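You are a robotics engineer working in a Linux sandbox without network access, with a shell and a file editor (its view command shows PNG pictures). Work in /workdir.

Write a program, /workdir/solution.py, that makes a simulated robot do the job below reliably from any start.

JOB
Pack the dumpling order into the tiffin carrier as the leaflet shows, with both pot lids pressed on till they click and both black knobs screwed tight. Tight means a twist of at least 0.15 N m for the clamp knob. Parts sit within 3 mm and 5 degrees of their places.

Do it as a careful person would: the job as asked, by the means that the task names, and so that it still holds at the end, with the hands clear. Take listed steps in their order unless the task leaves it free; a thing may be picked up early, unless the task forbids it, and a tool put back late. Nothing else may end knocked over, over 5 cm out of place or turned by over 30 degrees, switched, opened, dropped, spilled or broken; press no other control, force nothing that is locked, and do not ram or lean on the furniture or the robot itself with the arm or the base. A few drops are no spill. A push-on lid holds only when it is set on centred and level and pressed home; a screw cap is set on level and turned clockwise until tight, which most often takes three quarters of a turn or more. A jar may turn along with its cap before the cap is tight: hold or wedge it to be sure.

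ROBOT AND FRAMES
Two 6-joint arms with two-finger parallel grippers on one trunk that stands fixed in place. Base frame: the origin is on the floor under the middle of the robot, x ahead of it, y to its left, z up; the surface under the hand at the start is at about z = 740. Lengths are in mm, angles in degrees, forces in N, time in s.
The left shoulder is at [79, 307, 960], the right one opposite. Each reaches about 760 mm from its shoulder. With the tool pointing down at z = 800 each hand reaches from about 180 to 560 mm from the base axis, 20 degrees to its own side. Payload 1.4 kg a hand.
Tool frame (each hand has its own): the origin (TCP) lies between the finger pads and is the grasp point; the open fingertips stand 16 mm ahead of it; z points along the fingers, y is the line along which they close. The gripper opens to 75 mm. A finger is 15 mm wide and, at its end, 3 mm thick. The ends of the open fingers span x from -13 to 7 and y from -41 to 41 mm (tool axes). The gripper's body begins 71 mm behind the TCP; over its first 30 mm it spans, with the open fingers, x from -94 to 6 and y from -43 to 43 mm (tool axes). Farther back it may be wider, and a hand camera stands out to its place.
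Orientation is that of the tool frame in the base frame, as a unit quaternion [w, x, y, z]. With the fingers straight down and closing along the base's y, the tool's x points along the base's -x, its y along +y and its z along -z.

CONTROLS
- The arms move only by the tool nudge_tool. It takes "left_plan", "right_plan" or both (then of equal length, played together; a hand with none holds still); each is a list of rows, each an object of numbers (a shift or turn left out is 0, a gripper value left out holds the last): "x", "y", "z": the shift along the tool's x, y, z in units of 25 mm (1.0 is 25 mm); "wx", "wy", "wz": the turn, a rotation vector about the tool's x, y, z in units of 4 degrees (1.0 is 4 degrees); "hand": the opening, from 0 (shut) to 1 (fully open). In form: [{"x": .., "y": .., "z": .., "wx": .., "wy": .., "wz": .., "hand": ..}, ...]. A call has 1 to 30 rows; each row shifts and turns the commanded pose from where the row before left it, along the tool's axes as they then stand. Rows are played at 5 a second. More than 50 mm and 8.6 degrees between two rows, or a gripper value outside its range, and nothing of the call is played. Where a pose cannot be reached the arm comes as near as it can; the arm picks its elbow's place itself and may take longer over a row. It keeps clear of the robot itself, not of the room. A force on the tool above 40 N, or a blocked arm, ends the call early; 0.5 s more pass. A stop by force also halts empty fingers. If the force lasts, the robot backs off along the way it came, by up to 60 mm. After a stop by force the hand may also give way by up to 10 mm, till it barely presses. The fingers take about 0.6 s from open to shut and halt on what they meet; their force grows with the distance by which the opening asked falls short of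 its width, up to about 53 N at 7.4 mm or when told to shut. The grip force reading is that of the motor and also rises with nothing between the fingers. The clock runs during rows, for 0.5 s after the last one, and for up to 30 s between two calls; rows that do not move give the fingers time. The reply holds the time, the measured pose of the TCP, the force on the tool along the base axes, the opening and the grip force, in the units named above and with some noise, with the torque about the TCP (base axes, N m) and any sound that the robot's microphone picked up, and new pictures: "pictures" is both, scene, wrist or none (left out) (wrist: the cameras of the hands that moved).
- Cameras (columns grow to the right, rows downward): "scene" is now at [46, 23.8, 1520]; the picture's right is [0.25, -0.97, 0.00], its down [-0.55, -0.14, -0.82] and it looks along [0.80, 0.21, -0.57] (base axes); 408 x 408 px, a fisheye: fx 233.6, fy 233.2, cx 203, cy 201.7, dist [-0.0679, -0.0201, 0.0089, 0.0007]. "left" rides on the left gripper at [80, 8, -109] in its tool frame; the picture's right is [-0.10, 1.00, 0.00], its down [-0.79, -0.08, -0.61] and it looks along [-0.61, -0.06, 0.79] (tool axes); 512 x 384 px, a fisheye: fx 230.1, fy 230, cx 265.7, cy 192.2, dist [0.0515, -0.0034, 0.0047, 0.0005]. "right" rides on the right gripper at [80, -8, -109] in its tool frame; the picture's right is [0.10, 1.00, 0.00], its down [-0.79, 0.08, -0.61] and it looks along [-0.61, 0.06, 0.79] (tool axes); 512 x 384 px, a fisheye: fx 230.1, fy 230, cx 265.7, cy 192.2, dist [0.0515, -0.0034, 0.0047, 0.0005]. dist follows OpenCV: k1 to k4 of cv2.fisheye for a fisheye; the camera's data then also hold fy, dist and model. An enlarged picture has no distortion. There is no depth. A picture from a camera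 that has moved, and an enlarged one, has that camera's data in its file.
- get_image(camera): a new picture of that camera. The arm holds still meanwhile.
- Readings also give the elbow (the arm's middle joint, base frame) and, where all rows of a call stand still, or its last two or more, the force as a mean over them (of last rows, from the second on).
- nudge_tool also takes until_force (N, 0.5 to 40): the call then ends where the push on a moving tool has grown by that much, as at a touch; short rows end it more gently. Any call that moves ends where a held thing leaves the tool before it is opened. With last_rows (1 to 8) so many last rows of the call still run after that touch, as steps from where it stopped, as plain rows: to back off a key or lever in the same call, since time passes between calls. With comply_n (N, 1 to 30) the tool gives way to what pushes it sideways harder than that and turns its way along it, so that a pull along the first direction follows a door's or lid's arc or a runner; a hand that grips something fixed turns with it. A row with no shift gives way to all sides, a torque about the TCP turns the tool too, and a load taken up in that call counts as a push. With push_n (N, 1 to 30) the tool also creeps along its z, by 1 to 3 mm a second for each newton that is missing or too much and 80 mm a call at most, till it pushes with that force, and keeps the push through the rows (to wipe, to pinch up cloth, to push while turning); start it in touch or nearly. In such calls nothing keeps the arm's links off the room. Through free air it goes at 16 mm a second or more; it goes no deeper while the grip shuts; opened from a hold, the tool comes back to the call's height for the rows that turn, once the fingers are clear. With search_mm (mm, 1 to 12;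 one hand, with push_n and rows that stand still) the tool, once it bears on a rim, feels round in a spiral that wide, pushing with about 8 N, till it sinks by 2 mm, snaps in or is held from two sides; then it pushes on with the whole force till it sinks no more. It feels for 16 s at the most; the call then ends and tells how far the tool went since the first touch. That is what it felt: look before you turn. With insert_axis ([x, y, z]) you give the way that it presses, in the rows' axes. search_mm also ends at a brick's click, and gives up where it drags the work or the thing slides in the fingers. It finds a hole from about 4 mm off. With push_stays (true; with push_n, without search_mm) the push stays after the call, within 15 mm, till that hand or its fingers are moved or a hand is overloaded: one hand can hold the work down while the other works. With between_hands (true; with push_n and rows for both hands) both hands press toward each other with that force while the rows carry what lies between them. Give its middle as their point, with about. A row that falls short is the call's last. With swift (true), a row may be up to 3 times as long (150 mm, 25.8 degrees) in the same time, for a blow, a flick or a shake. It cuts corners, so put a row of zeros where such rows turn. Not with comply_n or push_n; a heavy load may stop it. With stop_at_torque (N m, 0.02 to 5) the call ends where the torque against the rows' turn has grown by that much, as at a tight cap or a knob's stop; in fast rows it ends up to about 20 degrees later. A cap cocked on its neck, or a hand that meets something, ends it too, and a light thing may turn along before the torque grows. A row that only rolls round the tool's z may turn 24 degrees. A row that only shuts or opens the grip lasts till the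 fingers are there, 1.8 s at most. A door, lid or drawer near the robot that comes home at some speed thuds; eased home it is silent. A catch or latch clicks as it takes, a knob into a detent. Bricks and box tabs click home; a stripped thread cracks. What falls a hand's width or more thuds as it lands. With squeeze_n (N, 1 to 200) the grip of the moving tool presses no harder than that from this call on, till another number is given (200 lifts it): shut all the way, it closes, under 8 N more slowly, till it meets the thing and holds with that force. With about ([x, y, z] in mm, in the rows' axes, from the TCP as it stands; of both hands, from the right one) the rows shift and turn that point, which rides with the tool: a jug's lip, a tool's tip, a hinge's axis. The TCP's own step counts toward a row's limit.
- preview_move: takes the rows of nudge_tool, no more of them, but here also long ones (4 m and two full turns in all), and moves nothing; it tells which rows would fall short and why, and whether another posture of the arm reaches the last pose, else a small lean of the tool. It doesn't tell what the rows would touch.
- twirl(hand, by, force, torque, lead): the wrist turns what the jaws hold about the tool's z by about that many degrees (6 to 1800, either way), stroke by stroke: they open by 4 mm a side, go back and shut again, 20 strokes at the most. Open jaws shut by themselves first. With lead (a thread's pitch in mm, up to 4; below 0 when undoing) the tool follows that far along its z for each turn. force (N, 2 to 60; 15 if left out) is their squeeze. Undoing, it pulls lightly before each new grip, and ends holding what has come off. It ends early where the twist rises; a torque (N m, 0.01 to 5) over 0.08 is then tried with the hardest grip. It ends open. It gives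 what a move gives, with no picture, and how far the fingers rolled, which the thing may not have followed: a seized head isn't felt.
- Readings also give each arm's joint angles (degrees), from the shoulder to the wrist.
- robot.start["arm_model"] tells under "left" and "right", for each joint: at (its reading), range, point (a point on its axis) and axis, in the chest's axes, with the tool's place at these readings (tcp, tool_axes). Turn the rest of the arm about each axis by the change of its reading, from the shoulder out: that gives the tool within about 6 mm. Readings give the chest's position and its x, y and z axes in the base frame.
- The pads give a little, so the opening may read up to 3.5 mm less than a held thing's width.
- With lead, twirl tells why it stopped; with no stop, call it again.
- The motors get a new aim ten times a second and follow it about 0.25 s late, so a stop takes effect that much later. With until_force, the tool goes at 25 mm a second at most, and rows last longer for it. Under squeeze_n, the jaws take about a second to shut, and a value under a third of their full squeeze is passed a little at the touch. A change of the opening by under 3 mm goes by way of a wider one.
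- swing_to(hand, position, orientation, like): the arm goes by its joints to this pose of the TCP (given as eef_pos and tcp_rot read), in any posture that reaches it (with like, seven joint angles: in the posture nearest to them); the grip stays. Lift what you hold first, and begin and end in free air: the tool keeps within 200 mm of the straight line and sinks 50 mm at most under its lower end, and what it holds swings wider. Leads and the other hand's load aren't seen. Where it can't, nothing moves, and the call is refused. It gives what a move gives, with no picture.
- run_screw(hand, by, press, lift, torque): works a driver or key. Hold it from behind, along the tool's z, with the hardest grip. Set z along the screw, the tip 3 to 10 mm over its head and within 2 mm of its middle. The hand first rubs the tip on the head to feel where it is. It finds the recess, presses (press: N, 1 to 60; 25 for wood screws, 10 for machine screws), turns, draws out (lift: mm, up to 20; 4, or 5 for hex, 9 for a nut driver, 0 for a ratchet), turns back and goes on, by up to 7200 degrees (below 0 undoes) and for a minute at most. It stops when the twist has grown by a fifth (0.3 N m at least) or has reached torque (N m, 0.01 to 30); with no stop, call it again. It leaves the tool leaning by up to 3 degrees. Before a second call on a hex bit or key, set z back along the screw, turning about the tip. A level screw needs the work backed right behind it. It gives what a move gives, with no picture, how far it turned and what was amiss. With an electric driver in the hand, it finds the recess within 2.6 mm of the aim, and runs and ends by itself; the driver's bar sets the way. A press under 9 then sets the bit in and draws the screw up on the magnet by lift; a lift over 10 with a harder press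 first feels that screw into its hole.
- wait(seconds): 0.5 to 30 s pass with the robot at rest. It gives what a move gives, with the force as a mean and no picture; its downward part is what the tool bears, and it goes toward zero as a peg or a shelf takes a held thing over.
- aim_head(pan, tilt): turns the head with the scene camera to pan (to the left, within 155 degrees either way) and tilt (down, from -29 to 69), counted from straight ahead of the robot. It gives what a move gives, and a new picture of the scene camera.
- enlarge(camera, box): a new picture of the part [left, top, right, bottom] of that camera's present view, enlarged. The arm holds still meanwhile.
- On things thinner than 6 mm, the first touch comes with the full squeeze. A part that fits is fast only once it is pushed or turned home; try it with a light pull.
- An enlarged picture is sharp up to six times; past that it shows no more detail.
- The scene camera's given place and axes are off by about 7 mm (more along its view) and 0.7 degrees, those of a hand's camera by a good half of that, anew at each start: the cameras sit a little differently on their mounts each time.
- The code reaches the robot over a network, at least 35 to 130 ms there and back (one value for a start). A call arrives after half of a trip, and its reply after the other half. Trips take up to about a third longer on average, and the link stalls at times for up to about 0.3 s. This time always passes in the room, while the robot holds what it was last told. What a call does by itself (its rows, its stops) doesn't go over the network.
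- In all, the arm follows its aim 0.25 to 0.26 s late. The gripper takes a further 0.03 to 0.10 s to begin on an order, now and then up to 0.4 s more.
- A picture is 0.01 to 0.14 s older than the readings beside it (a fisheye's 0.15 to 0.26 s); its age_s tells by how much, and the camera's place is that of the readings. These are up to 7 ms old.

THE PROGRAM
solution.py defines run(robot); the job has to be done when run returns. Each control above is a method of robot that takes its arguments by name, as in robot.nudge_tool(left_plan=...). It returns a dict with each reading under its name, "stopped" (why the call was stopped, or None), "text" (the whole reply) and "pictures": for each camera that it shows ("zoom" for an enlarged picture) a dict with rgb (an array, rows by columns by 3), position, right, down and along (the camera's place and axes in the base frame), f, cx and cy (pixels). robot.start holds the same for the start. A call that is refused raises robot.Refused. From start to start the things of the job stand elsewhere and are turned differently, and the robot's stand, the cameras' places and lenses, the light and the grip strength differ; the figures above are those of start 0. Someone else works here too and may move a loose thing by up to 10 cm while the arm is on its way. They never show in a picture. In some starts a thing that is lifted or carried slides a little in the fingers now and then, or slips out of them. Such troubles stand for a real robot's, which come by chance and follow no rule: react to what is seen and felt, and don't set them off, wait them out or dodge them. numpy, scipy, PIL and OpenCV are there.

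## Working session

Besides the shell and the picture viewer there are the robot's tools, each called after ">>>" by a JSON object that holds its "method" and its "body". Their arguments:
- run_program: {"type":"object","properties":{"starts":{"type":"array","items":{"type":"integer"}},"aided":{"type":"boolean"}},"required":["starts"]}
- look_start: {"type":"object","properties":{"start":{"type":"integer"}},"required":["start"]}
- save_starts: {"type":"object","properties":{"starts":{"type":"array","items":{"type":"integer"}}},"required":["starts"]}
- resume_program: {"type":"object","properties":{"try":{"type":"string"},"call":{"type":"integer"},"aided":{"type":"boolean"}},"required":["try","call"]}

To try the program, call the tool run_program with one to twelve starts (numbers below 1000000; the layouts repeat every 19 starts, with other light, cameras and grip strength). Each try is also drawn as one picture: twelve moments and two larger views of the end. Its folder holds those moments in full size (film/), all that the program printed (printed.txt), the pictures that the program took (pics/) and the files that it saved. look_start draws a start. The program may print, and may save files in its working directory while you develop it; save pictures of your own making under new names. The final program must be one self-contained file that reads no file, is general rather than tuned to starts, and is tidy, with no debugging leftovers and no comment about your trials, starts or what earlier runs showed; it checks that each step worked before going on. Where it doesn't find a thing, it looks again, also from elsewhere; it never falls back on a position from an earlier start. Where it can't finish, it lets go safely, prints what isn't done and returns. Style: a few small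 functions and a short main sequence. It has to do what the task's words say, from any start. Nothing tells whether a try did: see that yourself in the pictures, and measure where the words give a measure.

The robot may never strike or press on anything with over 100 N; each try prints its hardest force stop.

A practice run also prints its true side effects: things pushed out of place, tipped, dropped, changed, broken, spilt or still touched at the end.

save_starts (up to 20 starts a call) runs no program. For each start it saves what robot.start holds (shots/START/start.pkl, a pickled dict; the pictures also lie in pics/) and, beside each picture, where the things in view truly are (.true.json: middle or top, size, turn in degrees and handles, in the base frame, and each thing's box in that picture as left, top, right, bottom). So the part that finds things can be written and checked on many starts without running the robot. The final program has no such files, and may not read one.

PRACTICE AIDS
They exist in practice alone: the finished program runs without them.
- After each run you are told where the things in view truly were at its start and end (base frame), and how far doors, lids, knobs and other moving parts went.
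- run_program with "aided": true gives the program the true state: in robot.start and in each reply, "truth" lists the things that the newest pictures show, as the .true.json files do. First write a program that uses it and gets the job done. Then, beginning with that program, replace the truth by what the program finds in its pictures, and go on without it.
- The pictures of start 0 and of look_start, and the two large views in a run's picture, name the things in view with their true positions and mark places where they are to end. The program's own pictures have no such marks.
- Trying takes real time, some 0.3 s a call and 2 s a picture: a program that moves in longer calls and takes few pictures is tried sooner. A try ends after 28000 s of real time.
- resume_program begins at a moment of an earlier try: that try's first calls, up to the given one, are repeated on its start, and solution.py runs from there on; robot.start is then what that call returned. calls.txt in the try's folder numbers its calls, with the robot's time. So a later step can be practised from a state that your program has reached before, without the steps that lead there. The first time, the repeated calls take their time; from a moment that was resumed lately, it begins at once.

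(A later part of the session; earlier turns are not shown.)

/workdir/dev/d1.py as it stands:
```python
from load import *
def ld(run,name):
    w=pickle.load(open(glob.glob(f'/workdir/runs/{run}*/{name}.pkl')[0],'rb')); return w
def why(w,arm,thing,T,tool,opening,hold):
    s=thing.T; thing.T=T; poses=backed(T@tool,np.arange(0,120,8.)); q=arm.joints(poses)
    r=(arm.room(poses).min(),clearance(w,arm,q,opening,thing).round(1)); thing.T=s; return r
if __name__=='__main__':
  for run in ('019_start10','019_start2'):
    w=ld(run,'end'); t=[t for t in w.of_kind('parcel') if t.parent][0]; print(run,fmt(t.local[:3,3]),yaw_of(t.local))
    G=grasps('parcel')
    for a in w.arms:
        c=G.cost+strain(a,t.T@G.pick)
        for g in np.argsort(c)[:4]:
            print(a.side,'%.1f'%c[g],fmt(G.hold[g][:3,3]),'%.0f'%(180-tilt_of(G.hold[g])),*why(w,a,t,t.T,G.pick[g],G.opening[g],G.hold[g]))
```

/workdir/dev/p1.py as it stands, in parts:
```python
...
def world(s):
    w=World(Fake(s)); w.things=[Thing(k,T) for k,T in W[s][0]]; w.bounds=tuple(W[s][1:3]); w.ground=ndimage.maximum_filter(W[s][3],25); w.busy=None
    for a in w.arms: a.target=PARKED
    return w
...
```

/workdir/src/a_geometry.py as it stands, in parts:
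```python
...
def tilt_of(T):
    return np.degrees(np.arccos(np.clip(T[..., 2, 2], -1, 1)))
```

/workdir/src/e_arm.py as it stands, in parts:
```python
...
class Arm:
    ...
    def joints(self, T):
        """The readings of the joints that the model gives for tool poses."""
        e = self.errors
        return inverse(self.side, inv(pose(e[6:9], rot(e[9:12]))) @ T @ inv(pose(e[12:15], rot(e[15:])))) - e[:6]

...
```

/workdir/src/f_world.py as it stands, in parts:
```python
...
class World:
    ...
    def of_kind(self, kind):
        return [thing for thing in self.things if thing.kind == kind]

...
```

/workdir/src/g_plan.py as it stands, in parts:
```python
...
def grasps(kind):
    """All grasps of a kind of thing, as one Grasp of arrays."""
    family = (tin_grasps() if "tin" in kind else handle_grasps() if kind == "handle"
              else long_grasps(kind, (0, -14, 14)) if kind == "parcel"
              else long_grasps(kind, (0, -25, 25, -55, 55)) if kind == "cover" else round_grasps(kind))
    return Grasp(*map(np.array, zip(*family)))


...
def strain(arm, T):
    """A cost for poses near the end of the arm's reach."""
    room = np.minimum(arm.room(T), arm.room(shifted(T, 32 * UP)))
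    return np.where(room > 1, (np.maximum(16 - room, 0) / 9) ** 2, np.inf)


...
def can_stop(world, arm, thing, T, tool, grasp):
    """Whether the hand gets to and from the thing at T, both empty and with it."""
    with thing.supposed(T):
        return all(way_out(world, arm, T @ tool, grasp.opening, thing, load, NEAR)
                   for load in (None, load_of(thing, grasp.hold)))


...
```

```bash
    for k in range(5):
        spots = [(apply(thing.T, end + (0, 0, 12)), 70) for end in np.unique(ends, axis=0)] if close and k else ()
        shares = check_held(world, arm, close=spots)
        expect(agreement({part: shares[part] for part in world.stack()}) > .25, "the carrier is not where it was")
        tool, spots = holding_at(arm, shifted(holder.T @ seat, height * UP)), apply(inv(arm.hand.T) @ thing.T, ends)
        if k and arm.miss(tool, spots) < tolerance + .1 * (k - 1):
            return
        arm.arrive(tool, .9 * tolerance, spots)


def let_go(world, arm, holder, seat):
    """Opens the fingers and draws them back; should they meet something as they open, it tries a little higher."""
    thing = arm.held
    for _ in range(3):
        if arm.grip(release_width(thing)) > release_width(thing) - 2:
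            break
        arm.grip(0, GRIPS.get(thing.kind, TIN_GRIP)[0])
        go(arm, shifted(arm.true(arm.target), 2.5 * UP))
    arm.held, arm.bias, thing.shape = None, arm.bias * .3, SHAPES[thing.kind]
    thing.parent, thing.local = None if holder is ROOM else holder, flat(*seat[:3, 3], yaw_of(seat))
    back_off(world, arm, thing)


def set_down(world, arm, spot):
    """Sets the held thing on the table."""
    thing = arm.held
    bring(world, arm, spot)
    check_held(world, arm)
    arm.arrive(holding_at(arm, shifted(spot, 10 * UP)), 2)
    go(arm, holding_at(arm, spot), 4)
    let_go(world, arm, ROOM, spot)
    thing.local[2, 3] = TABLE
    see(world, arm, thing, 2.5)


def set_in(world, arm, tin, seat):
    """Sets the held thing into its bay or ring."""
    thing = arm.held
    bring(world, arm, tin.T @ seat)
    align(world, arm, tin, seat, 10, 1.1)
    go(arm, holding_at(arm, shifted(tin.T @ seat, -UP)), 4)
    let_go(world, arm, tin, seat)
    see(world, arm, thing, 2)
    turn = wrap(yaw_of(thing.local) - yaw_of(seat))
    expect(norm(thing.local[:2, 3] - seat[:2, 3]) < 2.6 and abs(turn) < 4, "the %s is off its place" % thing.kind)


def cap(world, arm, tin, seat):
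    """Sets the held lid on its pot; unless it clicks at once, the shut fingers press it home."""
    lid, arm.clicked = arm.held, False
    pot = min(world.of_kind("pot"), key=lambda pot: norm(pot.at - apply(tin.T, seat[:3, 3])))
    bring(world, arm, tin.T @ seat)
    world.look(arm, {pot: level(.7, 0)})
    seat = flat(*pot.local[:2, 3], seat[2, 3], yaw_of(seat))
    align(world, arm, tin, seat, 12, .9, close=True)
    go(arm, holding_at(arm, shifted(tin.T @ seat, -3 * UP)), 3)
    let_go(world, arm, tin, seat)
    if not arm.clicked:
        arm, grasp = stand_over(world, lid)
        arm.clicked, top = False, backed(pose((0, 0, 10), grasp.hold[:3, :3]), 16)
        reach_for(world, arm, lid, backed(top, 5), 0)
        for depth in (9, 16, 24):
            if not arm.clicked:
                go(arm, backed(lid.T @ top, -depth), 4)
        go(arm, backed(lid.T @ top, 60), 9)
    expect(arm.clicked, "the lid doesn't click")


def stand_over(world, thing):
    """The arm and the upright grasp with which to work on a thing where it is."""
    way = find_way(world, thing, [(thing.T, 0)], upright=True)
    expect(way, "no hand gets at the %s" % thing.kind)
    use(world, way.arm)
    return way.arm, way.grasp


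def is_home(world, arm, thing):
    """Whether a thing on the rods has gone all the way down."""
    seat, spots = thing.local, thing.shape.corners * (1, 1, 0)
    close = [(apply(thing.T, (0, 0, 10)), max(2.4 * thing.shape.size, 80))]
    freedom = np.array([.7, .7, 3, 2, 2, .5] if thing.shape.big else [.3, .3, 3, 0, 0, 0])
    share, _ = world.look(arm, {thing: freedom}, close)[thing]
    proud, thing.local = (apply(thing.local, spots)[:, 2] - seat[2, 3]).max(), seat
    return share > .4 and proud < 3.5


def thread(world, arm, frame, seat):
    """Lowers the held thing's eyes over the rods, down to its seat. After a miss it aims a little nearer or farther."""
    thing = arm.held
    eyes = np.array([(x, 0, EYE_TOP - 3 if "tin" in thing.kind else 0) for x in ((-ROD, ROD) if thing.shape.big else [0])])
    above = ROD_TOP - eyes[0, 2] - seat[2, 3]
    bring(world, arm, frame.T @ seat)
    for shift in (0, 1.3, -2.6, 1.3, 2.6, -5.2, 2.6):
        arm.pads.local = arm.pads.local @ pose((shift, 0, 0))
        align(world, arm, frame, seat, above + 4.5, .9, close=True)
        go(arm, holding_at(arm, shifted(frame.T @ seat, (above - (10 if thing.shape.big else 14)) * UP)), 2.5)
        check_held(world, arm, down=3, close=[(p, 70) for p in apply(thing.T, eyes)])
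        at = apply(inv(frame.T) @ thing.T, eyes)
        if at[:, 2].max() < ROD_TOP - 4.5 and norm(abs(at[:, :2]) - (ROD, 0), axis=1).max() < 4:
            break
        go(arm, shifted(arm.hand.T, 14 * UP), 5)
    else:
        raise Setback("the %s won't go onto the rods" % thing.kind)
    for height in [*np.arange(above - 50, 10, -45), *[6] * (above > 25)]:
        go(arm, holding_at(arm, shifted(frame.T @ seat, height * UP)), 5)
        check_held(world, arm)
    go(arm, holding_at(arm, shifted(frame.T @ seat, -2.5 * UP)), 4)
    let_go(world, arm, frame, seat)
    if not is_home(world, arm, thing):
        thing.attach(None)
        raise Setback("the %s hasn't gone down the rods" % thing.kind)


def screw(world, knob, tight):
    """Turns a knob on its rod down by some turns, or till a fresh grip finds it tight."""
    arm, grasp = stand_over(world, knob)
    reach_for(world, arm, knob, grasp.pick, grasp.opening)
    start, fast = knob.local[2, 3], False
    for _ in range(5 if tight else 1):
        if not fast:
            rolled, stopped = arm.twirl(1080)
            fast = stopped and rolled < 45
    back_off(world, arm, knob)
    arm.reset()
    knob.local[2, 3] = KNOB_SEAT if tight else start - 3 * LEAD
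    see(world, arm, knob, 4)
    expect(fast == tight and knob.local[2, 3] < (KNOB_SEAT + 2.5 if tight else THREAD_TOP - 1.2), "the knob isn't down")


# ---------------------------------------------------------------- making room, and bringing things within reach

def put_aside(world, thing, spots):
    """Carries the thing to one of the spots (the first ones rather), if a hand can."""
    goals = [(T, k / 4) for k, spot in enumerate(spots) for T in alike(thing, spot)]
    way = goals and find_way(world, thing, goals)
    if way:
        pick_up(world, way.arm, thing, way.grasp)
        set_down(world, way.arm, easiest_seat(world, way.arm, ROOM, goals))
    return bool(way)


def clear_away(world, thing, reserved):
    return put_aside(world, thing, itertools.islice(free_spots(world, thing, reserved), 16))


def rake(world, thing, arm, tool, stroke):
    """Draws the thing toward the robot with the shut fingers, and finds it anew."""
    use(world, arm)
    hook = inv(thing.T) @ tool
    travel(world, arm, shifted(tool, 32 * UP), 0)
    see(world, arm, thing, 4)
    arm.arrive(shifted(thing.T @ hook, 18 * UP), 1.5)
    see(world, arm, thing, 1.5)
    go(arm, thing.T @ hook, 5)
    go(arm, shifted(thing.T @ hook, stroke), 7)
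    thing.T = shifted(thing.T, stroke)
    go(arm, shifted(arm.hand.T, 40 * UP), 7)
    park(world, arm)
    world.forget(thing)
    world.survey()


def bring_near(world, thing, goals):
    """For a thing that no hand carries to a goal in one go: sets it down half way, rakes it, or clears its front."""
    def leads_on(spot):
        with thing.supposed(spot):
            way = find_way(world, thing, goals, tries=40)
        return way and way.cost < 5

    if put_aside(world, thing, filter(leads_on, itertools.islice(free_spots(world, thing), 30))):
        return
    if way := "tin" not in thing.kind and find_rake(world, thing):
        return rake(world, thing, *way)
    front = thing.at + np.outer(np.arange(0, 130, 20), (-1, 0, 0)) + 10 * UP
    others = sorted((other for other in world.things if not other.parent and other not in (thing, world.stack()[0])),
                    key=lambda other: other.distance(front).min())
    expect(any(clear_away(world, other, [Thing(other.kind, other.T)]) for other in others if other.distance(front).min() < 60),
           "the %s is out of reach" % thing.kind)


def draw_frame(world, frame, path):
    """Draws the frame along the path with a hand on each rod."""
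    holds = {arm: rod_grasp(world, arm, frame, path) for arm in world.arms}
    for arm, hold in holds.items():
        reach_for(world, arm, frame, hold, 30)
    for arm in holds:
        arm.grip(0)
        expect(3 < arm.width < 8, "the fingers missed a rod")
    play({arm: [arm.aim(shifted(T @ hold, 6 * UP)) for T in path[:1] + path] for arm, hold in holds.items()})
    for arm in holds:
        arm.trim()
    play({arm: [arm.aim(shifted(path[-1] @ hold, z * UP)) for z in (6, 6, 3, 0, -3)] for arm, hold in holds.items()})
    shift = np.mean([arm.hand.at - (path[-1] @ hold)[:3, 3] for arm, hold in holds.items()], 0)
    frame.T = shifted(path[-1], shift * (1, 1, 0))
    for arm in holds:
        arm.grip(30)
        arm.bias = arm.bias * 0
    for arm in holds:
        back_off(world, arm, frame)
        see(world, arm, frame, 6)


def fetch_frame(world):
    frame = world.of_kind("frame")[0]
    path, blockers = plan_station(world, frame)
    reserved = [Thing("frame", T) for T in [*path[::2], *shifted(path[-1], box((-20, 20), (-20, 20), [0]))]]
    while blockers:
        moved = next((thing for thing in blockers if clear_away(world, thing, reserved)), None)
        expect(moved, "the frame's way can't be cleared")
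        blockers.remove(moved)
    draw_frame(world, frame, path)


E
cat > ../src/i_main.py <<'E'
# ---------------------------------------------------------------- the job

# A step brings a thing of a kind to x and z in the frame of its holder; one with no way to place it screws a knob down.
Step = collections.namedtuple("Step", "place kind holder x z")
LEAFLET = [Step(thread, "blue tin", "frame", 0, PLATE),
           *(Step(set_in, "parcel", "blue tin", x, TIN_FLOOR) for x in BAYS),
           Step(thread, "yellow tin", "frame", 0, PLATE + TIN_HEIGHT),
           *(Step(set_in, "parcel", "yellow tin", x, TIN_FLOOR) for x in BAYS),
           Step(thread, "red tin", "frame", 0, PLATE + 2 * TIN_HEIGHT),
           Step(set_in, "dish", "red tin", 0, TIN_FLOOR),
           *(Step(set_in, "pot", "red tin", x, TIN_FLOOR) for x in RINGS),
           *(Step(cap, "lid", "red tin", x, LID_SEAT) for x in RINGS),
           Step(thread, "cover", "frame", 0, PLATE + 3 * TIN_HEIGHT),
           Step(thread, "handle", "frame", 0, KNOB_SEAT - STRAP),
           *(Step(thread, "knob", "frame", x, THREAD_TOP) for x in (-ROD, ROD)),
           # One knob is run part way down first, or the other would lever the handle's far end up.
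           Step(None, "knob", "frame", ROD, KNOB_SEAT + 3),
           *(Step(None, "knob", "frame", x, KNOB_SEAT) for x in (-ROD, ROD))]


def open_steps(world):
    return [step for step in LEAFLET if world.packed.get(step) not in world.things]


def pack(world, step):
    """Brings the easiest thing of the step's kind to its place; if none can be brought, one is got nearer."""
    holder, loose = world.of_kind(step.holder)[0], world.loose(step.kind)
    options = seats(loose[0], step.x, step.z)
    goals = [(holder.T @ T, cost) for T, cost in options]
    loose = [thing for thing in loose if thing.at[2] > TABLE + PLATE] or loose
    ways = {thing: way for thing in loose if (way := find_way(world, thing, goals))}
    if not ways:
        return bring_near(world, min(loose, key=lambda thing: thing.at[0]), goals)
    thing = min(ways, key=lambda thing: ways[thing].cost)
    arm = ways[thing].arm
    pick_up(world, arm, thing, ways[thing].grasp)
    step.place(world, arm, holder, easiest_seat(world, arm, holder, options))
    world.packed[step] = thing


def tighten(world, step):
    knob = min(world.of_kind("knob"), key=lambda knob: abs(knob.local[0, 3] - step.x))
    screw(world, knob, step.z == KNOB_SEAT)
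    world.packed[step] = knob


def outlook(arm, x, y, z, pitch=0, roll=0):
    """A pose from which the hand's camera overlooks the table; y and roll count toward the arm's own side."""
    side = SIDES[arm.side]
    return pose((x, y * side, z), attitude(-8 * side, pitch) @ rot(0, 0, roll * side))


def get_ready(world):
    """Finds the parts, and learns where the hands and their cameras truly are."""
    play({arm: sweep(arm.q, PARKED, 5) for arm in world.arms})
    world.survey()
    for arm in world.arms:
        world.find_fingertips(arm)
        arm.follow(sweep(arm.q, arm.aim(outlook(arm, 430, 220, 940)), 5))
        world.find_bearings(arm)
        for T in (outlook(arm, 560, 250, 920, pitch=30), outlook(arm, 480, 260, 900, roll=75)):
            travel(world, arm, T)
            world.look(arm, reach=10)
        park(world, arm)


def lay_down(world, arm):
    """Lifts the held thing clear and puts it on the nearest free spot that the hand reaches."""
    thing = arm.held
    go(arm, shifted(arm.hand.T, (clearance_over(world, arm, thing.T) or 20) * UP), 6)
    world.look(arm, {arm.pads: slide(thing, 6, 6)}, reach=14)
    spots = itertools.islice(free_spots(world, thing), 40)
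    goals = [(shifted(T, drop * UP), k / 4 + 10 * drop)
             for k, spot in enumerate(spots) for T in alike(thing, spot)[::1 if thing.shape.period else 3] for drop in (0, 6)]
    expect(goals, "no room for the %s" % thing.kind)
    set_down(world, arm, easiest_seat(world, arm, ROOM, goals))


def withdraw(world, arm):
    """Ends whatever the hand was doing: it lays down what it still holds, opens and parks."""
    if thing := arm.held:
        force, width = GRIPS.get(thing.kind, TIN_GRIP)
        if arm.grip(0, force) > max(width - 5, 1.2):
            lay_down(world, arm)
        else:
            arm.held = None
            world.forget(thing)
    if abs(arm.target - PARKED).max() > 5:
        arm.grip(min(arm.width + 8, 75))
        if clearance(world, arm, arm.q[None], arm.width, None)[0] < WIDE:
            go(arm, backed(arm.hand.T, 40), 8)
        park(world, arm)
        arm.reset()


def find_missing(world):
    """Looks for what the scene camera didn't find with the hands' cameras."""
    for arm, (x, y) in itertools.product(world.arms, ((480, 120), (480, 380), (380, 200))):
        if world.missing():
            use(world, arm)
            travel(world, arm, outlook(arm, x, y, 960, pitch=15), 75)
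            world.look(arm)
            world.seek(TopView([arm.snap()], world.bounds))
    expect(not world.missing(), "not found: %s" % ", ".join(world.missing()))


def clear_hands(world):
    for arm in world.arms:
        withdraw(world, arm)


def take_stock(world):
    clear_hands(world)
    world.survey()
    find_missing(world)


def frame_is_near(world):
    frame = world.of_kind("frame")[0]
    return (frame.at[0] < max(world.bounds[0] + 42, 430) + 20 and abs(frame.at[1]) < 50
            and abs(wrap(yaw_of(frame.T) - 90, 180)) < 15)


def advance(world, step):
    if not world.packed and not frame_is_near(world):
        fetch_frame(world)
    else:
        (pack if step.place else tighten)(world, step)


def attempt(action, world, *details):
    """Whether the action went through without a setback."""
    try:
        action(world, *details)
        return True
    except (Setback, world.robot.Refused) as trouble:
        print("Setback:", trouble)
        return False


def work(world):
    """Does the open steps in order, and takes stock after each setback. Returns when done or getting nowhere."""
    tries, sure = collections.Counter(), True
    while (steps := open_steps(world)) and tries[steps[0]] < 8:
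        tries[steps[0]] += 1
        sure = (sure and not world.missing() or attempt(take_stock, world)) and attempt(advance, world, steps[0])


def run(robot):
    world = World(robot)
    attempt(get_ready, world)
    work(world)
    if not any(attempt(clear_hands, world) for _ in range(3)):
        print("Not done: clearing the hands")
    for step in open_steps(world):
        print("Not done: %s the %s (%s)" % ("placing" if step.place else "screwing down", step.kind, step.holder))
E
python3 - <<'E'
from ed import *
sub('b','''BAYS, RINGS =''','''LID_SEAT, THREAD_TOP, KNOB_SEAT = 20.0, 138.5, 132.0     # a lid over its tin's foot; a knob loose and tight
BAYS, RINGS =''')
sub('g','def seats(thing, holder, x, z):','def seats(thing, x, z):','relative to the holder, in','relative to its holder, in')
E
cat > p1.py <<'E'
from load import *
import maps
W=pickle.load(open('/workdir/dev/worlds.pkl','rb'))
class Fake:
    class Refused(Exception): pass
    def __init__(s,k): s.start=pickle.load(open(f'/workdir/shots/{k}/start.pkl','rb'))
    def aim_head(s,**k): return s.start
def world(s):
    w=World(Fake(s)); w.things=[Thing(k,T) for k,T in W[s][0]]; w.bounds=tuple(W[s][1:3]); w.ground=ndimage.maximum_filter(W[s][3],25); w.busy=None
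    for a in w.arms: a.target=PARKED
    return w
import load as L
out=[]
def pick_up(w,a,t,g):
    out.append('%s:%s%.1f(t%.0f)'%(t.kind[:3],a.side[0],g.cost+strain(a,t.T@g.pick),180-tilt_of(t.T@g.pick))); a.hand.T=t.T@g.pick; a.pads.local=np.eye(4); a.held=t; t.parent,t.local=a.pads,inv(g.hold); w.busy=a
def set_down(w,a,spot): t=a.held; t.parent,t.local,a.held=None,spot,None; out.append('->'+fmt([*t.at[:2],yaw_of(t.T)]).replace('.0',''))
def place(w,a,h,seat): t=a.held; t.parent,t.local,a.held=h,flat(*seat[:3,3],yaw_of(seat)),None
def rake(w,t,a,tool,stroke): out.append('**rake %s %s %s t%.0f room %.0f off %s stroke %s'%(t.kind,fmt([*t.at[:2],yaw_of(t.T)]),a.side[0],180-tilt_of(tool),a.room(tool),fmt(apply(inv(t.T)@tool,(0,0,16))),fmt(stroke))); t.T=shifted(t.T,stroke)
def draw_frame(w,f,path):
    for a in w.arms: rod_grasp(w,a,f,path)
    f.T=path[-1]; out.append('\n   ')
bn=L.bring_near
def bring_near(w,t,g): out.append('**near'); bn(w,t,g)
L.pick_up,L.set_down,L.rake,L.draw_frame,L.bring_near=pick_up,set_down,rake,draw_frame,bring_near
L.LEAFLET[:]=[s._replace(place=place) if s.place else s for s in LEAFLET]
L.screw=lambda w,k,t:out.append('screw '+stand_over(w,k)[0].side[0]); L.park=lambda w,a:0; L.take_stock=lambda w:0; L.print=lambda *a:out.append('!!'+' '.join(map(str,a)))
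def sim(s):
    w=world(s); t0=time.time(); out[:]=[f's{s}']; work(w)
    print(*out,len(open_steps(w)),'%.0fs'%(time.time()-t0),flush=True)
if __name__=='__main__':
    import multiprocessing
    multiprocessing.Pool(2).map(sim,[int(s) for s in sys.argv[1:]] or range(19),1)
E
export OMP_NUM_THREADS=1 OPENBLAS_NUM_THREADS=1; time python3 p1.py
```

```text
s1 par:l0.0(t0) ->[429.5 192 45] pot:r0.0(t0) ->[501.5 -276 45] pot:r0.1(t0) ->[501.5 -348 150] lid:r0.0(t0) ->[441.5 -396 0] kno:l0.0(t0) ->[501.5 228 15] kno:l0.0(t0) ->[477.5 492 -105] 
    blu:l1.0(t22) par:l0.0(t0) par:l0.0(t0) par:l0.0(t0) yel:r0.4(t10) par:l0.2(t10) par:l0.6(t20) par:l0.6(t20) red:l0.0(t0) dis:r0.0(t0) pot:r0.0(t0) pot:r1.3(t20) lid:r0.0(t0) lid:r1.3(t20) **near cov:r6.7(t45) ->[525.5 -240 0] cov:r0.2(t10) han:l1.5(t56) kno:l2.0(t30) kno:l0.0(t0) screw l screw r screw l 0 10s
s2 par:l0.0(t0) ->[385 288 180] par:r0.0(t0) ->[505 -180 0] pot:r0.0(t0) ->[397 -348 165] lid:r0.0(t0) ->[445 -480 30] kno:r0.0(t0) ->[421 -408 0] 
    blu:l1.1(t22) par:l0.2(t10) par:l0.0(t0) par:l0.0(t0) yel:r0.4(t10) par:l0.2(t10) par:l0.0(t0) par:r0.0(t0) red:l0.0(t0) dis:r0.0(t0) pot:r0.0(t0) pot:r0.0(t0) lid:r0.0(t0) lid:r0.0(t0) cov:r4.9(t38) han:r1.7(t50) kno:r0.0(t0) kno:l0.7(t10) screw l screw r screw l 0 8s
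s3 par:l0.0(t0) ->[477.5 372 0] par:l0.2(t10) ->[513.5 276 180] pot:r0.0(t0) ->[513.5 -240 -150] pot:r1.3(t20) ->[501.5 -312 -60] lid:l0.0(t0) ->[477.5 504 105] kno:r0.0(t0) ->[417.5 -336 45] 
    blu:l1.2(t22) par:l0.0(t0) par:l0.2(t10) par:l0.0(t0) yel:r0.4(t10) par:l0.0(t0) par:l0.0(t0) par:l0.2(t0) red:l0.8(t20) dis:r0.0(t0) pot:r0.0(t0) pot:r0.0(t0) lid:l0.0(t0) lid:r0.0(t0) cov:r3.7(t45) han:l1.7(t50) kno:r0.0(t0) kno:l0.0(t0) screw l screw r screw l 0 9s
s0 par:l0.0(t0) ->[463.5 180 0] par:r0.0(t0) ->[451.5 -384 0] pot:r0.0(t0) ->[487.5 -240 135] kno:r1.3(t20) ->[511.5 -432 0] kno:r0.0(t0) ->[511.5 -168 -45] 
    **near red:l0.4(t10) ->[535.5 24 90] **near blu:l4.5(t48) ->[595.5 228 105] blu:l0.4(t10) par:l0.0(t0) par:l0.0(t0) par:l0.0(t0) yel:r0.4(t10) par:r0.2(t10) par:l1.4(t30) **near **rake parcel [725.4 138.2 -2.7] l t57 room 9 off [19.3 -33.5 4.5] stroke [-99.6 83.6 0.0] par:l1.4(t30) red:l2.2(t20) dis:r0.0(t0) pot:r0.0(t0) pot:r1.3(t20) lid:r0.0(t0) lid:r1.3(t20) cov:r5.1(t45) han:r1.5(t56) kno:r0.0(t0) kno:r2.0(t30) screw l screw r screw l 0 29s
s4 par:l0.0(t0) ->[428 384 0] par:l0.2(t10) ->[464 156 0] par:r0.0(t0) ->[428 -252 0] pot:r0.0(t0) ->[440 -324 -75] kno:l0.1(t0) ->[500 348 45] kno:r0.0(t0) ->[476 -144 -45] 
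    blu:l1.0(t22) par:r0.2(t10) par:l0.2(t10) par:l0.0(t0) yel:r0.4(t10) par:l0.0(t0) par:l0.0(t0) par:l1.4(t30) red:l0.0(t0) dis:r0.7(t10) pot:r0.0(t0) pot:r0.0(t0) lid:r0.0(t0) lid:r0.7(t10) cov:r6.6(t45) han:l1.5(t56) kno:r0.0(t0) kno:l0.0(t0) screw l screw r screw l 0 12s
s6 par:r1.4(t30) ->[485 -192 0] pot:r0.0(t0) ->[461 -336 150] pot:r0.0(t0) ->[533 -240 -135] kno:l0.1(t0) ->[545 180 180] kno:r0.0(t0) ->[473 -480 -105] 
    **near blu:l4.1(t39) ->[581 36 90] blu:l0.6(t14) par:r0.2(t10) par:l0.2(t10) par:l0.2(t10) yel:r0.6(t14) par:l0.6(t20) par:l0.6(t20) par:l0.7(t20) red:l0.6(t14) dis:r0.0(t0) pot:r0.0(t0) pot:r1.3(t20) lid:r0.0(t0) lid:r1.3(t20) **near **rake cover [724.4 -240.4 89.6] r t40 room 13 off [0.2 -28.9 3.9] stroke [-130.0 -0.0 -0.0] cov:r2.0(t20) han:l3.6(t73) kno:r0.0(t0) kno:l0.7(t10) screw l screw r screw l 0 33s
s7 par:r0.0(t0) ->[425 -228 45] par:l0.0(t0) ->[353 192 90] pot:r0.0(t0) ->[449 -300 45] dis:r0.0(t0) ->[377 -300 -30] lid:r0.0(t0) ->[389 -372 45] kno:r0.0(t0) ->[437 -156 0] 
    blu:l0.6(t14) par:r0.2(t10) par:l0.2(t10) par:l0.0(t0) yel:r0.4(t10) par:l0.2(t10) par:l0.2(t10) par:l1.3(t0) red:l0.0(t0) dis:r0.0(t0) pot:r0.0(t0) pot:r0.0(t0) lid:r0.0(t0) lid:r0.0(t0) cov:r5.5(t38) han:l0.8(t40) kno:r0.0(t0) kno:l0.0(t0) screw l screw r screw l 0 10s
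s8 par:l0.0(t0) ->[462 504 -135] pot:r0.0(t0) ->[414 -252 -45] lid:r0.0(t0) ->[366 -312 45] kno:r0.0(t0) ->[414 -144 -60] 
    blu:l0.6(t14) par:l0.0(t0) par:l0.2(t10) par:l0.0(t0) yel:r0.4(t10) par:l0.0(t0) par:l0.2(t10) par:l1.4(t30) red:l0.0(t0) dis:l0.3(t0) pot:r0.0(t0) pot:r0.0(t0) lid:r0.7(t10) lid:r0.0(t0) cov:r3.9(t38) han:l0.8(t40) kno:r0.0(t0) kno:l0.0(t0) screw l screw r screw l 0 9s
s9 par:l0.0(t0) ->[435 192 -135] pot:r0.2(t0) ->[471 -300 120] pot:r0.0(t0) ->[447 -168 75] dis:r0.0(t0) ->[423 -348 30] kno:l0.0(t0) ->[519 312 -45] lid:l0.0(t0) ->[411 396 0] 
    blu:l1.3(t20) par:l0.0(t0) par:l0.0(t0) par:l0.0(t0) yel:r0.4(t10) par:l0.2(t10) par:l0.3(t10) par:l0.6(t20) red:l0.0(t0) dis:r0.0(t0) pot:r0.0(t0) pot:r0.0(t0) lid:r0.0(t0) lid:l0.0(t0) **near **rake cover [686.6 -117.5 92.0] r t40 room 13 off [-1.0 -29.1 3.9] stroke [-130.0 -0.0 -0.0] cov:r0.4(t10) han:l0.8(t40) kno:l2.0(t30) kno:l0.0(t0) screw l screw r screw l 0 17s
s10 par:l0.0(t0) ->[419 228 45] par:l0.0(t0) ->[491 264 90] pot:l0.0(t0) ->[455 192 45] lid:r0.0(t0) ->[479 -276 90] kno:r1.3(t20) ->[527 -324 30] kno:l0.0(t0) ->[407 300 30] 
    blu:l2.0(t31) par:l0.0(t0) par:l0.2(t10) par:l0.0(t0) yel:r0.4(t10) par:r0.0(t0) par:l0.0(t0) par:l2.3(t38) red:l0.0(t0) dis:r0.0(t0) pot:r0.0(t0) pot:l0.0(t0) lid:r0.0(t0) lid:r0.7(t10) cov:r6.1(t45) han:l1.1(t48) kno:r0.0(t0) kno:l0.0(t0) screw l screw r screw l 0 9s
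s11 par:l0.0(t0) ->[489.5 300 90] pot:l0.0(t0) ->[405.5 180 -120] pot:r0.0(t0) ->[441.5 -192 45] dis:r0.0(t0) ->[501.5 -288 -60] lid:r0.0(t0) ->[429.5 -348 15] kno:r2.0(t30) ->[525.5 -348 -90] 
    blu:l3.3(t22) par:l0.0(t0) par:l0.2(t10) par:l0.0(t0) yel:r0.4(t10) par:l0.0(t0) par:l0.0(t0) par:l1.4(t30) red:l0.0(t0) dis:r0.0(t0) pot:r0.0(t0) pot:l0.0(t0) lid:r0.0(t0) lid:r0.7(t10) **near **rake cover [679.3 -91.6 87.5] r t40 room 20 off [6.5 -29.5 3.9] stroke [-93.6 -16.5 -0.0] cov:r1.9(t30) han:l1.1(t48) kno:r2.0(t30) kno:l2.5(t38) screw l screw r screw l 0 14s
s5 par:l0.0(t0) ->[389 180 180] par:l0.6(t20) ->[365 456 90] pot:r0.0(t0) ->[401 -348 30] kno:l0.0(t0) ->[425 228 -60] kno:r0.0(t0) ->[521 -372 -45] 
    blu:l0.6(t14) par:l0.0(t0) par:l0.2(t10) par:l0.0(t0) yel:r0.4(t10) par:l0.0(t0) par:l0.6(t20) **near !!Setback: the parcel is out of reach **near !!Setback: the parcel is out of reach **near !!Setback: the parcel is out of reach **near !!Setback: the parcel is out of reach **near !!Setback: the parcel is out of reach **near !!Setback: the parcel is out of reach **near !!Setback: the parcel is out of reach **near !!Setback: the parcel is out of reach 14 165s
s13 par:l0.6(t20) ->[455 456 90] pot:r0.8(t10) ->[527 -192 180] lid:r0.0(t0) ->[467 -384 -45] kno:r0.0(t0) ->[467 -168 -15] kno:r0.0(t0) ->[527 -252 105] 
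    blu:l1.8(t31) par:l0.2(t10) par:l0.2(t10) par:l0.2(t10) yel:r0.6(t14) par:l0.2(t10) par:l0.6(t20) par:l3.2(t45) red:l0.4(t10) dis:r0.7(t10) pot:r0.0(t0) pot:r1.3(t20) lid:r0.0(t0) lid:r1.3(t20) **near **rake cover [738.5 -252.7 90.3] r t46 room 15 off [-0.2 -32.1 4.2] stroke [-130.0 -0.0 -0.0] cov:r2.8(t30) han:l2.3(t55) kno:r0.0(t0) kno:r2.0(t30) screw l screw r screw l 0 13s
s14 par:r0.0(t0) ->[435 -384 45] pot:r0.0(t0) ->[411 -264 30] pot:r0.0(t0) ->[507 -396 0] lid:l0.0(t0) ->[459 444 0] kno:l0.0(t0) ->[483 144 -150] 
    blu:l1.4(t28) par:r0.2(t10) par:l0.2(t10) par:l0.0(t0) yel:r0.4(t10) par:l0.0(t0) par:l0.2(t10) par:l0.0(t0) red:l0.0(t0) dis:r0.0(t0) pot:r0.0(t0) pot:r0.0(t0) lid:r0.0(t0) lid:l0.0(t0) cov:r3.9(t38) han:l1.1(t35) kno:r0.0(t0) kno:l0.0(t0) screw l screw r screw l 0 8s
s15 par:l0.0(t0) ->[424 204 45] par:l0.0(t0) ->[448 360 180] pot:r1.4(t20) ->[448 -264 -75] lid:r0.0(t0) ->[460 -336 150] kno:l0.0(t0) ->[496 240 60] 
    **near blu:l2.6(t45) ->[532 96 90] blu:l0.4(t10) par:l0.0(t0) par:l0.2(t10) par:l0.0(t0) yel:r0.4(t10) par:l0.6(t20) par:l1.4(t30) par:l4.8(t38) red:l0.0(t0) dis:r0.0(t0) pot:r0.0(t0) pot:r1.3(t20) lid:r0.0(t0) lid:r1.3(t20) cov:r5.3(t38) han:l1.7(t50) kno:r0.0(t0) kno:l0.0(t0) screw l screw r screw l 0 16s
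s16 par:l0.0(t0) ->[471 192 90] par:l0.2(t10) ->[495 384 -90] par:l0.0(t0) ->[423 396 180] pot:r0.0(t0) ->[423 -168 45] pot:r0.0(t0) ->[519 -168 -105] kno:r0.0(t0) ->[459 -372 135] 
    blu:l1.8(t31) par:l0.0(t0) par:l0.0(t0) par:l0.0(t0) yel:r0.4(t10) par:l0.2(t10) par:l2.0(t20) **near **rake parcel [664.5 28.0 90.5] l t40 room 13 off [-11.2 -30.0 3.9] stroke [-89.3 32.5 0.0] par:l2.8(t30) red:l0.0(t0) dis:r0.0(t0) pot:r0.0(t0) pot:r0.0(t0) lid:r0.0(t0) lid:r0.7(t10) **near cov:r6.8(t45) ->[531 -300 -75] cov:r0.2(t10) han:l2.1(t57) kno:r0.0(t0) kno:l0.0(t0) screw l screw r screw l 0 15s
s17 par:l0.0(t0) ->[377 384 180] pot:l0.0(t0) ->[317 84 -90] 
    blu:l0.4(t10) par:l0.0(t0) par:l0.0(t0) par:l0.0(t0) yel:r0.4(t10) par:l0.2(t10) par:l1.4(t30) par:l1.3(t0) red:l0.0(t0) dis:r0.0(t0) pot:l0.0(t0) pot:r0.0(t0) lid:l0.3(t0) lid:r0.0(t0) cov:r5.0(t38) han:l1.1(t35) kno:r0.0(t0) kno:r2.0(t30) screw l screw r screw l 0 8s
s18 par:l0.0(t0) ->[496 228 0] pot:r2.5(t38) ->[484 -276 -15] pot:r0.0(t0) ->[496 -348 -90] kno:l0.0(t0) ->[532 348 30] kno:r0.1(t0) ->[448 -144 90] 
    blu:l1.8(t31) par:l0.2(t10) par:l0.2(t10) par:l0.2(t10) yel:r1.0(t22) par:l0.2(t10) par:l0.2(t10) par:l2.3(t38) red:l0.0(t0) dis:r1.3(t20) pot:r0.0(t0) pot:r2.0(t30) lid:r0.0(t0) lid:r2.0(t30) **near **rake cover [758.8 -149.8 93.8] r t57 room 2 off [-72.1 -41.9 4.5] stroke [-128.0 22.6 0.0] cov:r4.4(t30) han:l2.0(t50) kno:r0.7(t10) kno:l0.0(t0) screw l screw r screw l 0 11s
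s12 par:l0.0(t0) ->[376.5 408 180] pot:r0.0(t0) ->[424.5 -168 120] pot:l0.0(t0) ->[460.5 156 -165] kno:r0.0(t0) ->[460.5 -132 45] kno:r0.0(t0) ->[448.5 -360 45] 
    **near red:l0.0(t0) ->[520.5 84 -135] **near !!Setback: the blue tin is out of reach **near !!Setback: the blue tin is out of reach **near !!Setback: the blue tin is out of reach **near !!Setback: the blue tin is out of reach **near !!Setback: the blue tin is out of reach **near !!Setback: the blue tin is out of reach 21 137s
real	4m28.514s
user	8m38.726s
sys	0m8.070s
```

```bash
cd /workdir/dev; export OMP_NUM_THREADS=1 OPENBLAS_NUM_THREADS=1; python3 - <<'E'
from p1 import *
from d1 import why
def show(w,t,n=12):
    G=grasps(t.kind)
    for a in w.arms:
        c=G.cost+strain(a,t.T@G.pick); print(a.side,np.isfinite(c).sum()); k=0
        res=[]
        for g in np.argsort(c)[:np.isfinite(c).sum()][:200]:
            r=why(w,a,t,t.T,G.pick[g],G.opening[g],G.hold[g]); res.append((-min(r[1].min(),3),c[g],g,r))
        for _,cc,g,r in sorted(res,key=lambda x:x[:2])[:n]:
            gr=Grasp(*(col[g] for col in G))
            print('  %.1f'%cc,fmt(G.hold[g][:3,3]),'tilt %.0f/%.0f'%(180-tilt_of(G.pick[g]),180-tilt_of(G.hold[g])),fmt(a.joints(t.T@G.pick[g])),'%.1f'%r[0],r[1][::2],can_stop(w,a,t,t.T,gr.pick,gr))
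w=world(5); print(w.bounds); t=max(w.of_kind('parcel'),key=lambda t:t.at[1]); w.things=[t]; show(w,t,6)
w=world(12); print(w.bounds); t=w.of_kind('blue tin')[0]; show(w,t,8)
E
```

```text
(np.float64(316.0), np.float64(542.8199999999999))
left 351
  2.3 [-6.8 0.0 24.4] tilt 38/38 [17.5 38.0 109.4 17.7 35.4 -65.2] 36.3 [ 8.2 20.8 33.4 46.  58.6 71.2 83.8 96.4] False
  2.4 [-19.5 0.0 24.9] tilt 30/30 [18.9 37.8 106.9 23.4 27.8 -65.7] 39.2 [  8.2  22.   35.9  49.7  63.6  77.4  91.3 105.1] False
  2.6 [-19.5 0.0 24.9] tilt 30/30 [7.7 42.5 111.6 20.1 29.5 101.7] 12.3 [  8.2  22.   35.9  49.7  63.6  77.4  91.3 105.1] False
  3.2 [-7.8 0.0 23.8] tilt 45/45 [14.7 38.4 112.1 13.1 42.5 -66.4] 31.2 [ 8.2 19.5 30.8 42.1 53.4 64.7 76.  87.3] False
  3.3 [-20.8 0.0 24.4] tilt 38/38 [15.5 37.4 110.3 18.7 35.8 -67.6] 33.6 [ 8.2 20.8 33.4 46.  58.6 71.2 83.8 96.4] False
  3.8 [-19.5 0.0 24.9] tilt 30/30 [7.7 51.4 92.9 41.3 29.5 78.7] 21.9 [  7.9  21.8  35.6  49.5  63.4  77.2  91.1 104.9] False
right 0
(np.float64(315.495), np.float64(545.615))
left 138
  1.3 [-4.8 41.0 28.4] tilt 32/32 [1.1 73.5 38.4 42.5 -19.8 35.1] 18.4 [ 11.9  25.5  39.1  52.6  66.2  79.8  93.4 106.9] False
  1.4 [-4.8 41.0 28.4] tilt 33/32 [-1.3 64.7 57.5 26.4 -11.8 36.8] 37.5 [  9.9  23.2  36.6  49.9  63.3  76.7  90.  103.4] False
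  1.5 [16.9 41.0 27.5] tilt 22/20 [-2.2 71.4 41.5 45.3 -4.1 37.3] 21.5 [  8.9  23.7  38.5  53.3  68.1  82.9  97.7 112.5] False
  1.8 [28.9 41.0 27.5] tilt 22/20 [-1.5 67.5 49.2 41.4 -4.4 38.0] 29.2 [  8.9  23.7  38.5  53.3  68.1  82.9  97.7 112.5] False
  1.8 [15.2 41.0 28.4] tilt 32/32 [2.5 67.3 50.7 36.8 -20.4 36.5] 30.7 [ 11.9  25.5  39.1  52.6  66.2  79.8  93.4 106.9] False
  1.8 [30.4 41.0 27.1] tilt 22/10 [-5.8 71.8 42.3 46.3 10.9 36.5] 22.3 [  6.7  21.5  36.3  51.2  66.   80.8  95.6 110.4] False
  1.9 [-4.8 41.0 28.4] tilt 37/32 [-3.8 60.1 69.8 13.1 -3.7 39.3] 49.8 [ 7.3 19.2 33.1 45.9 58.6 71.4 84.1 96.9] False
  1.9 [15.2 41.0 28.4] tilt 33/32 [0.0 60.4 65.9 22.4 -12.5 38.0] 45.9 [  9.9  23.2  36.6  49.9  63.3  76.7  90.  103.4] False
right 0
```

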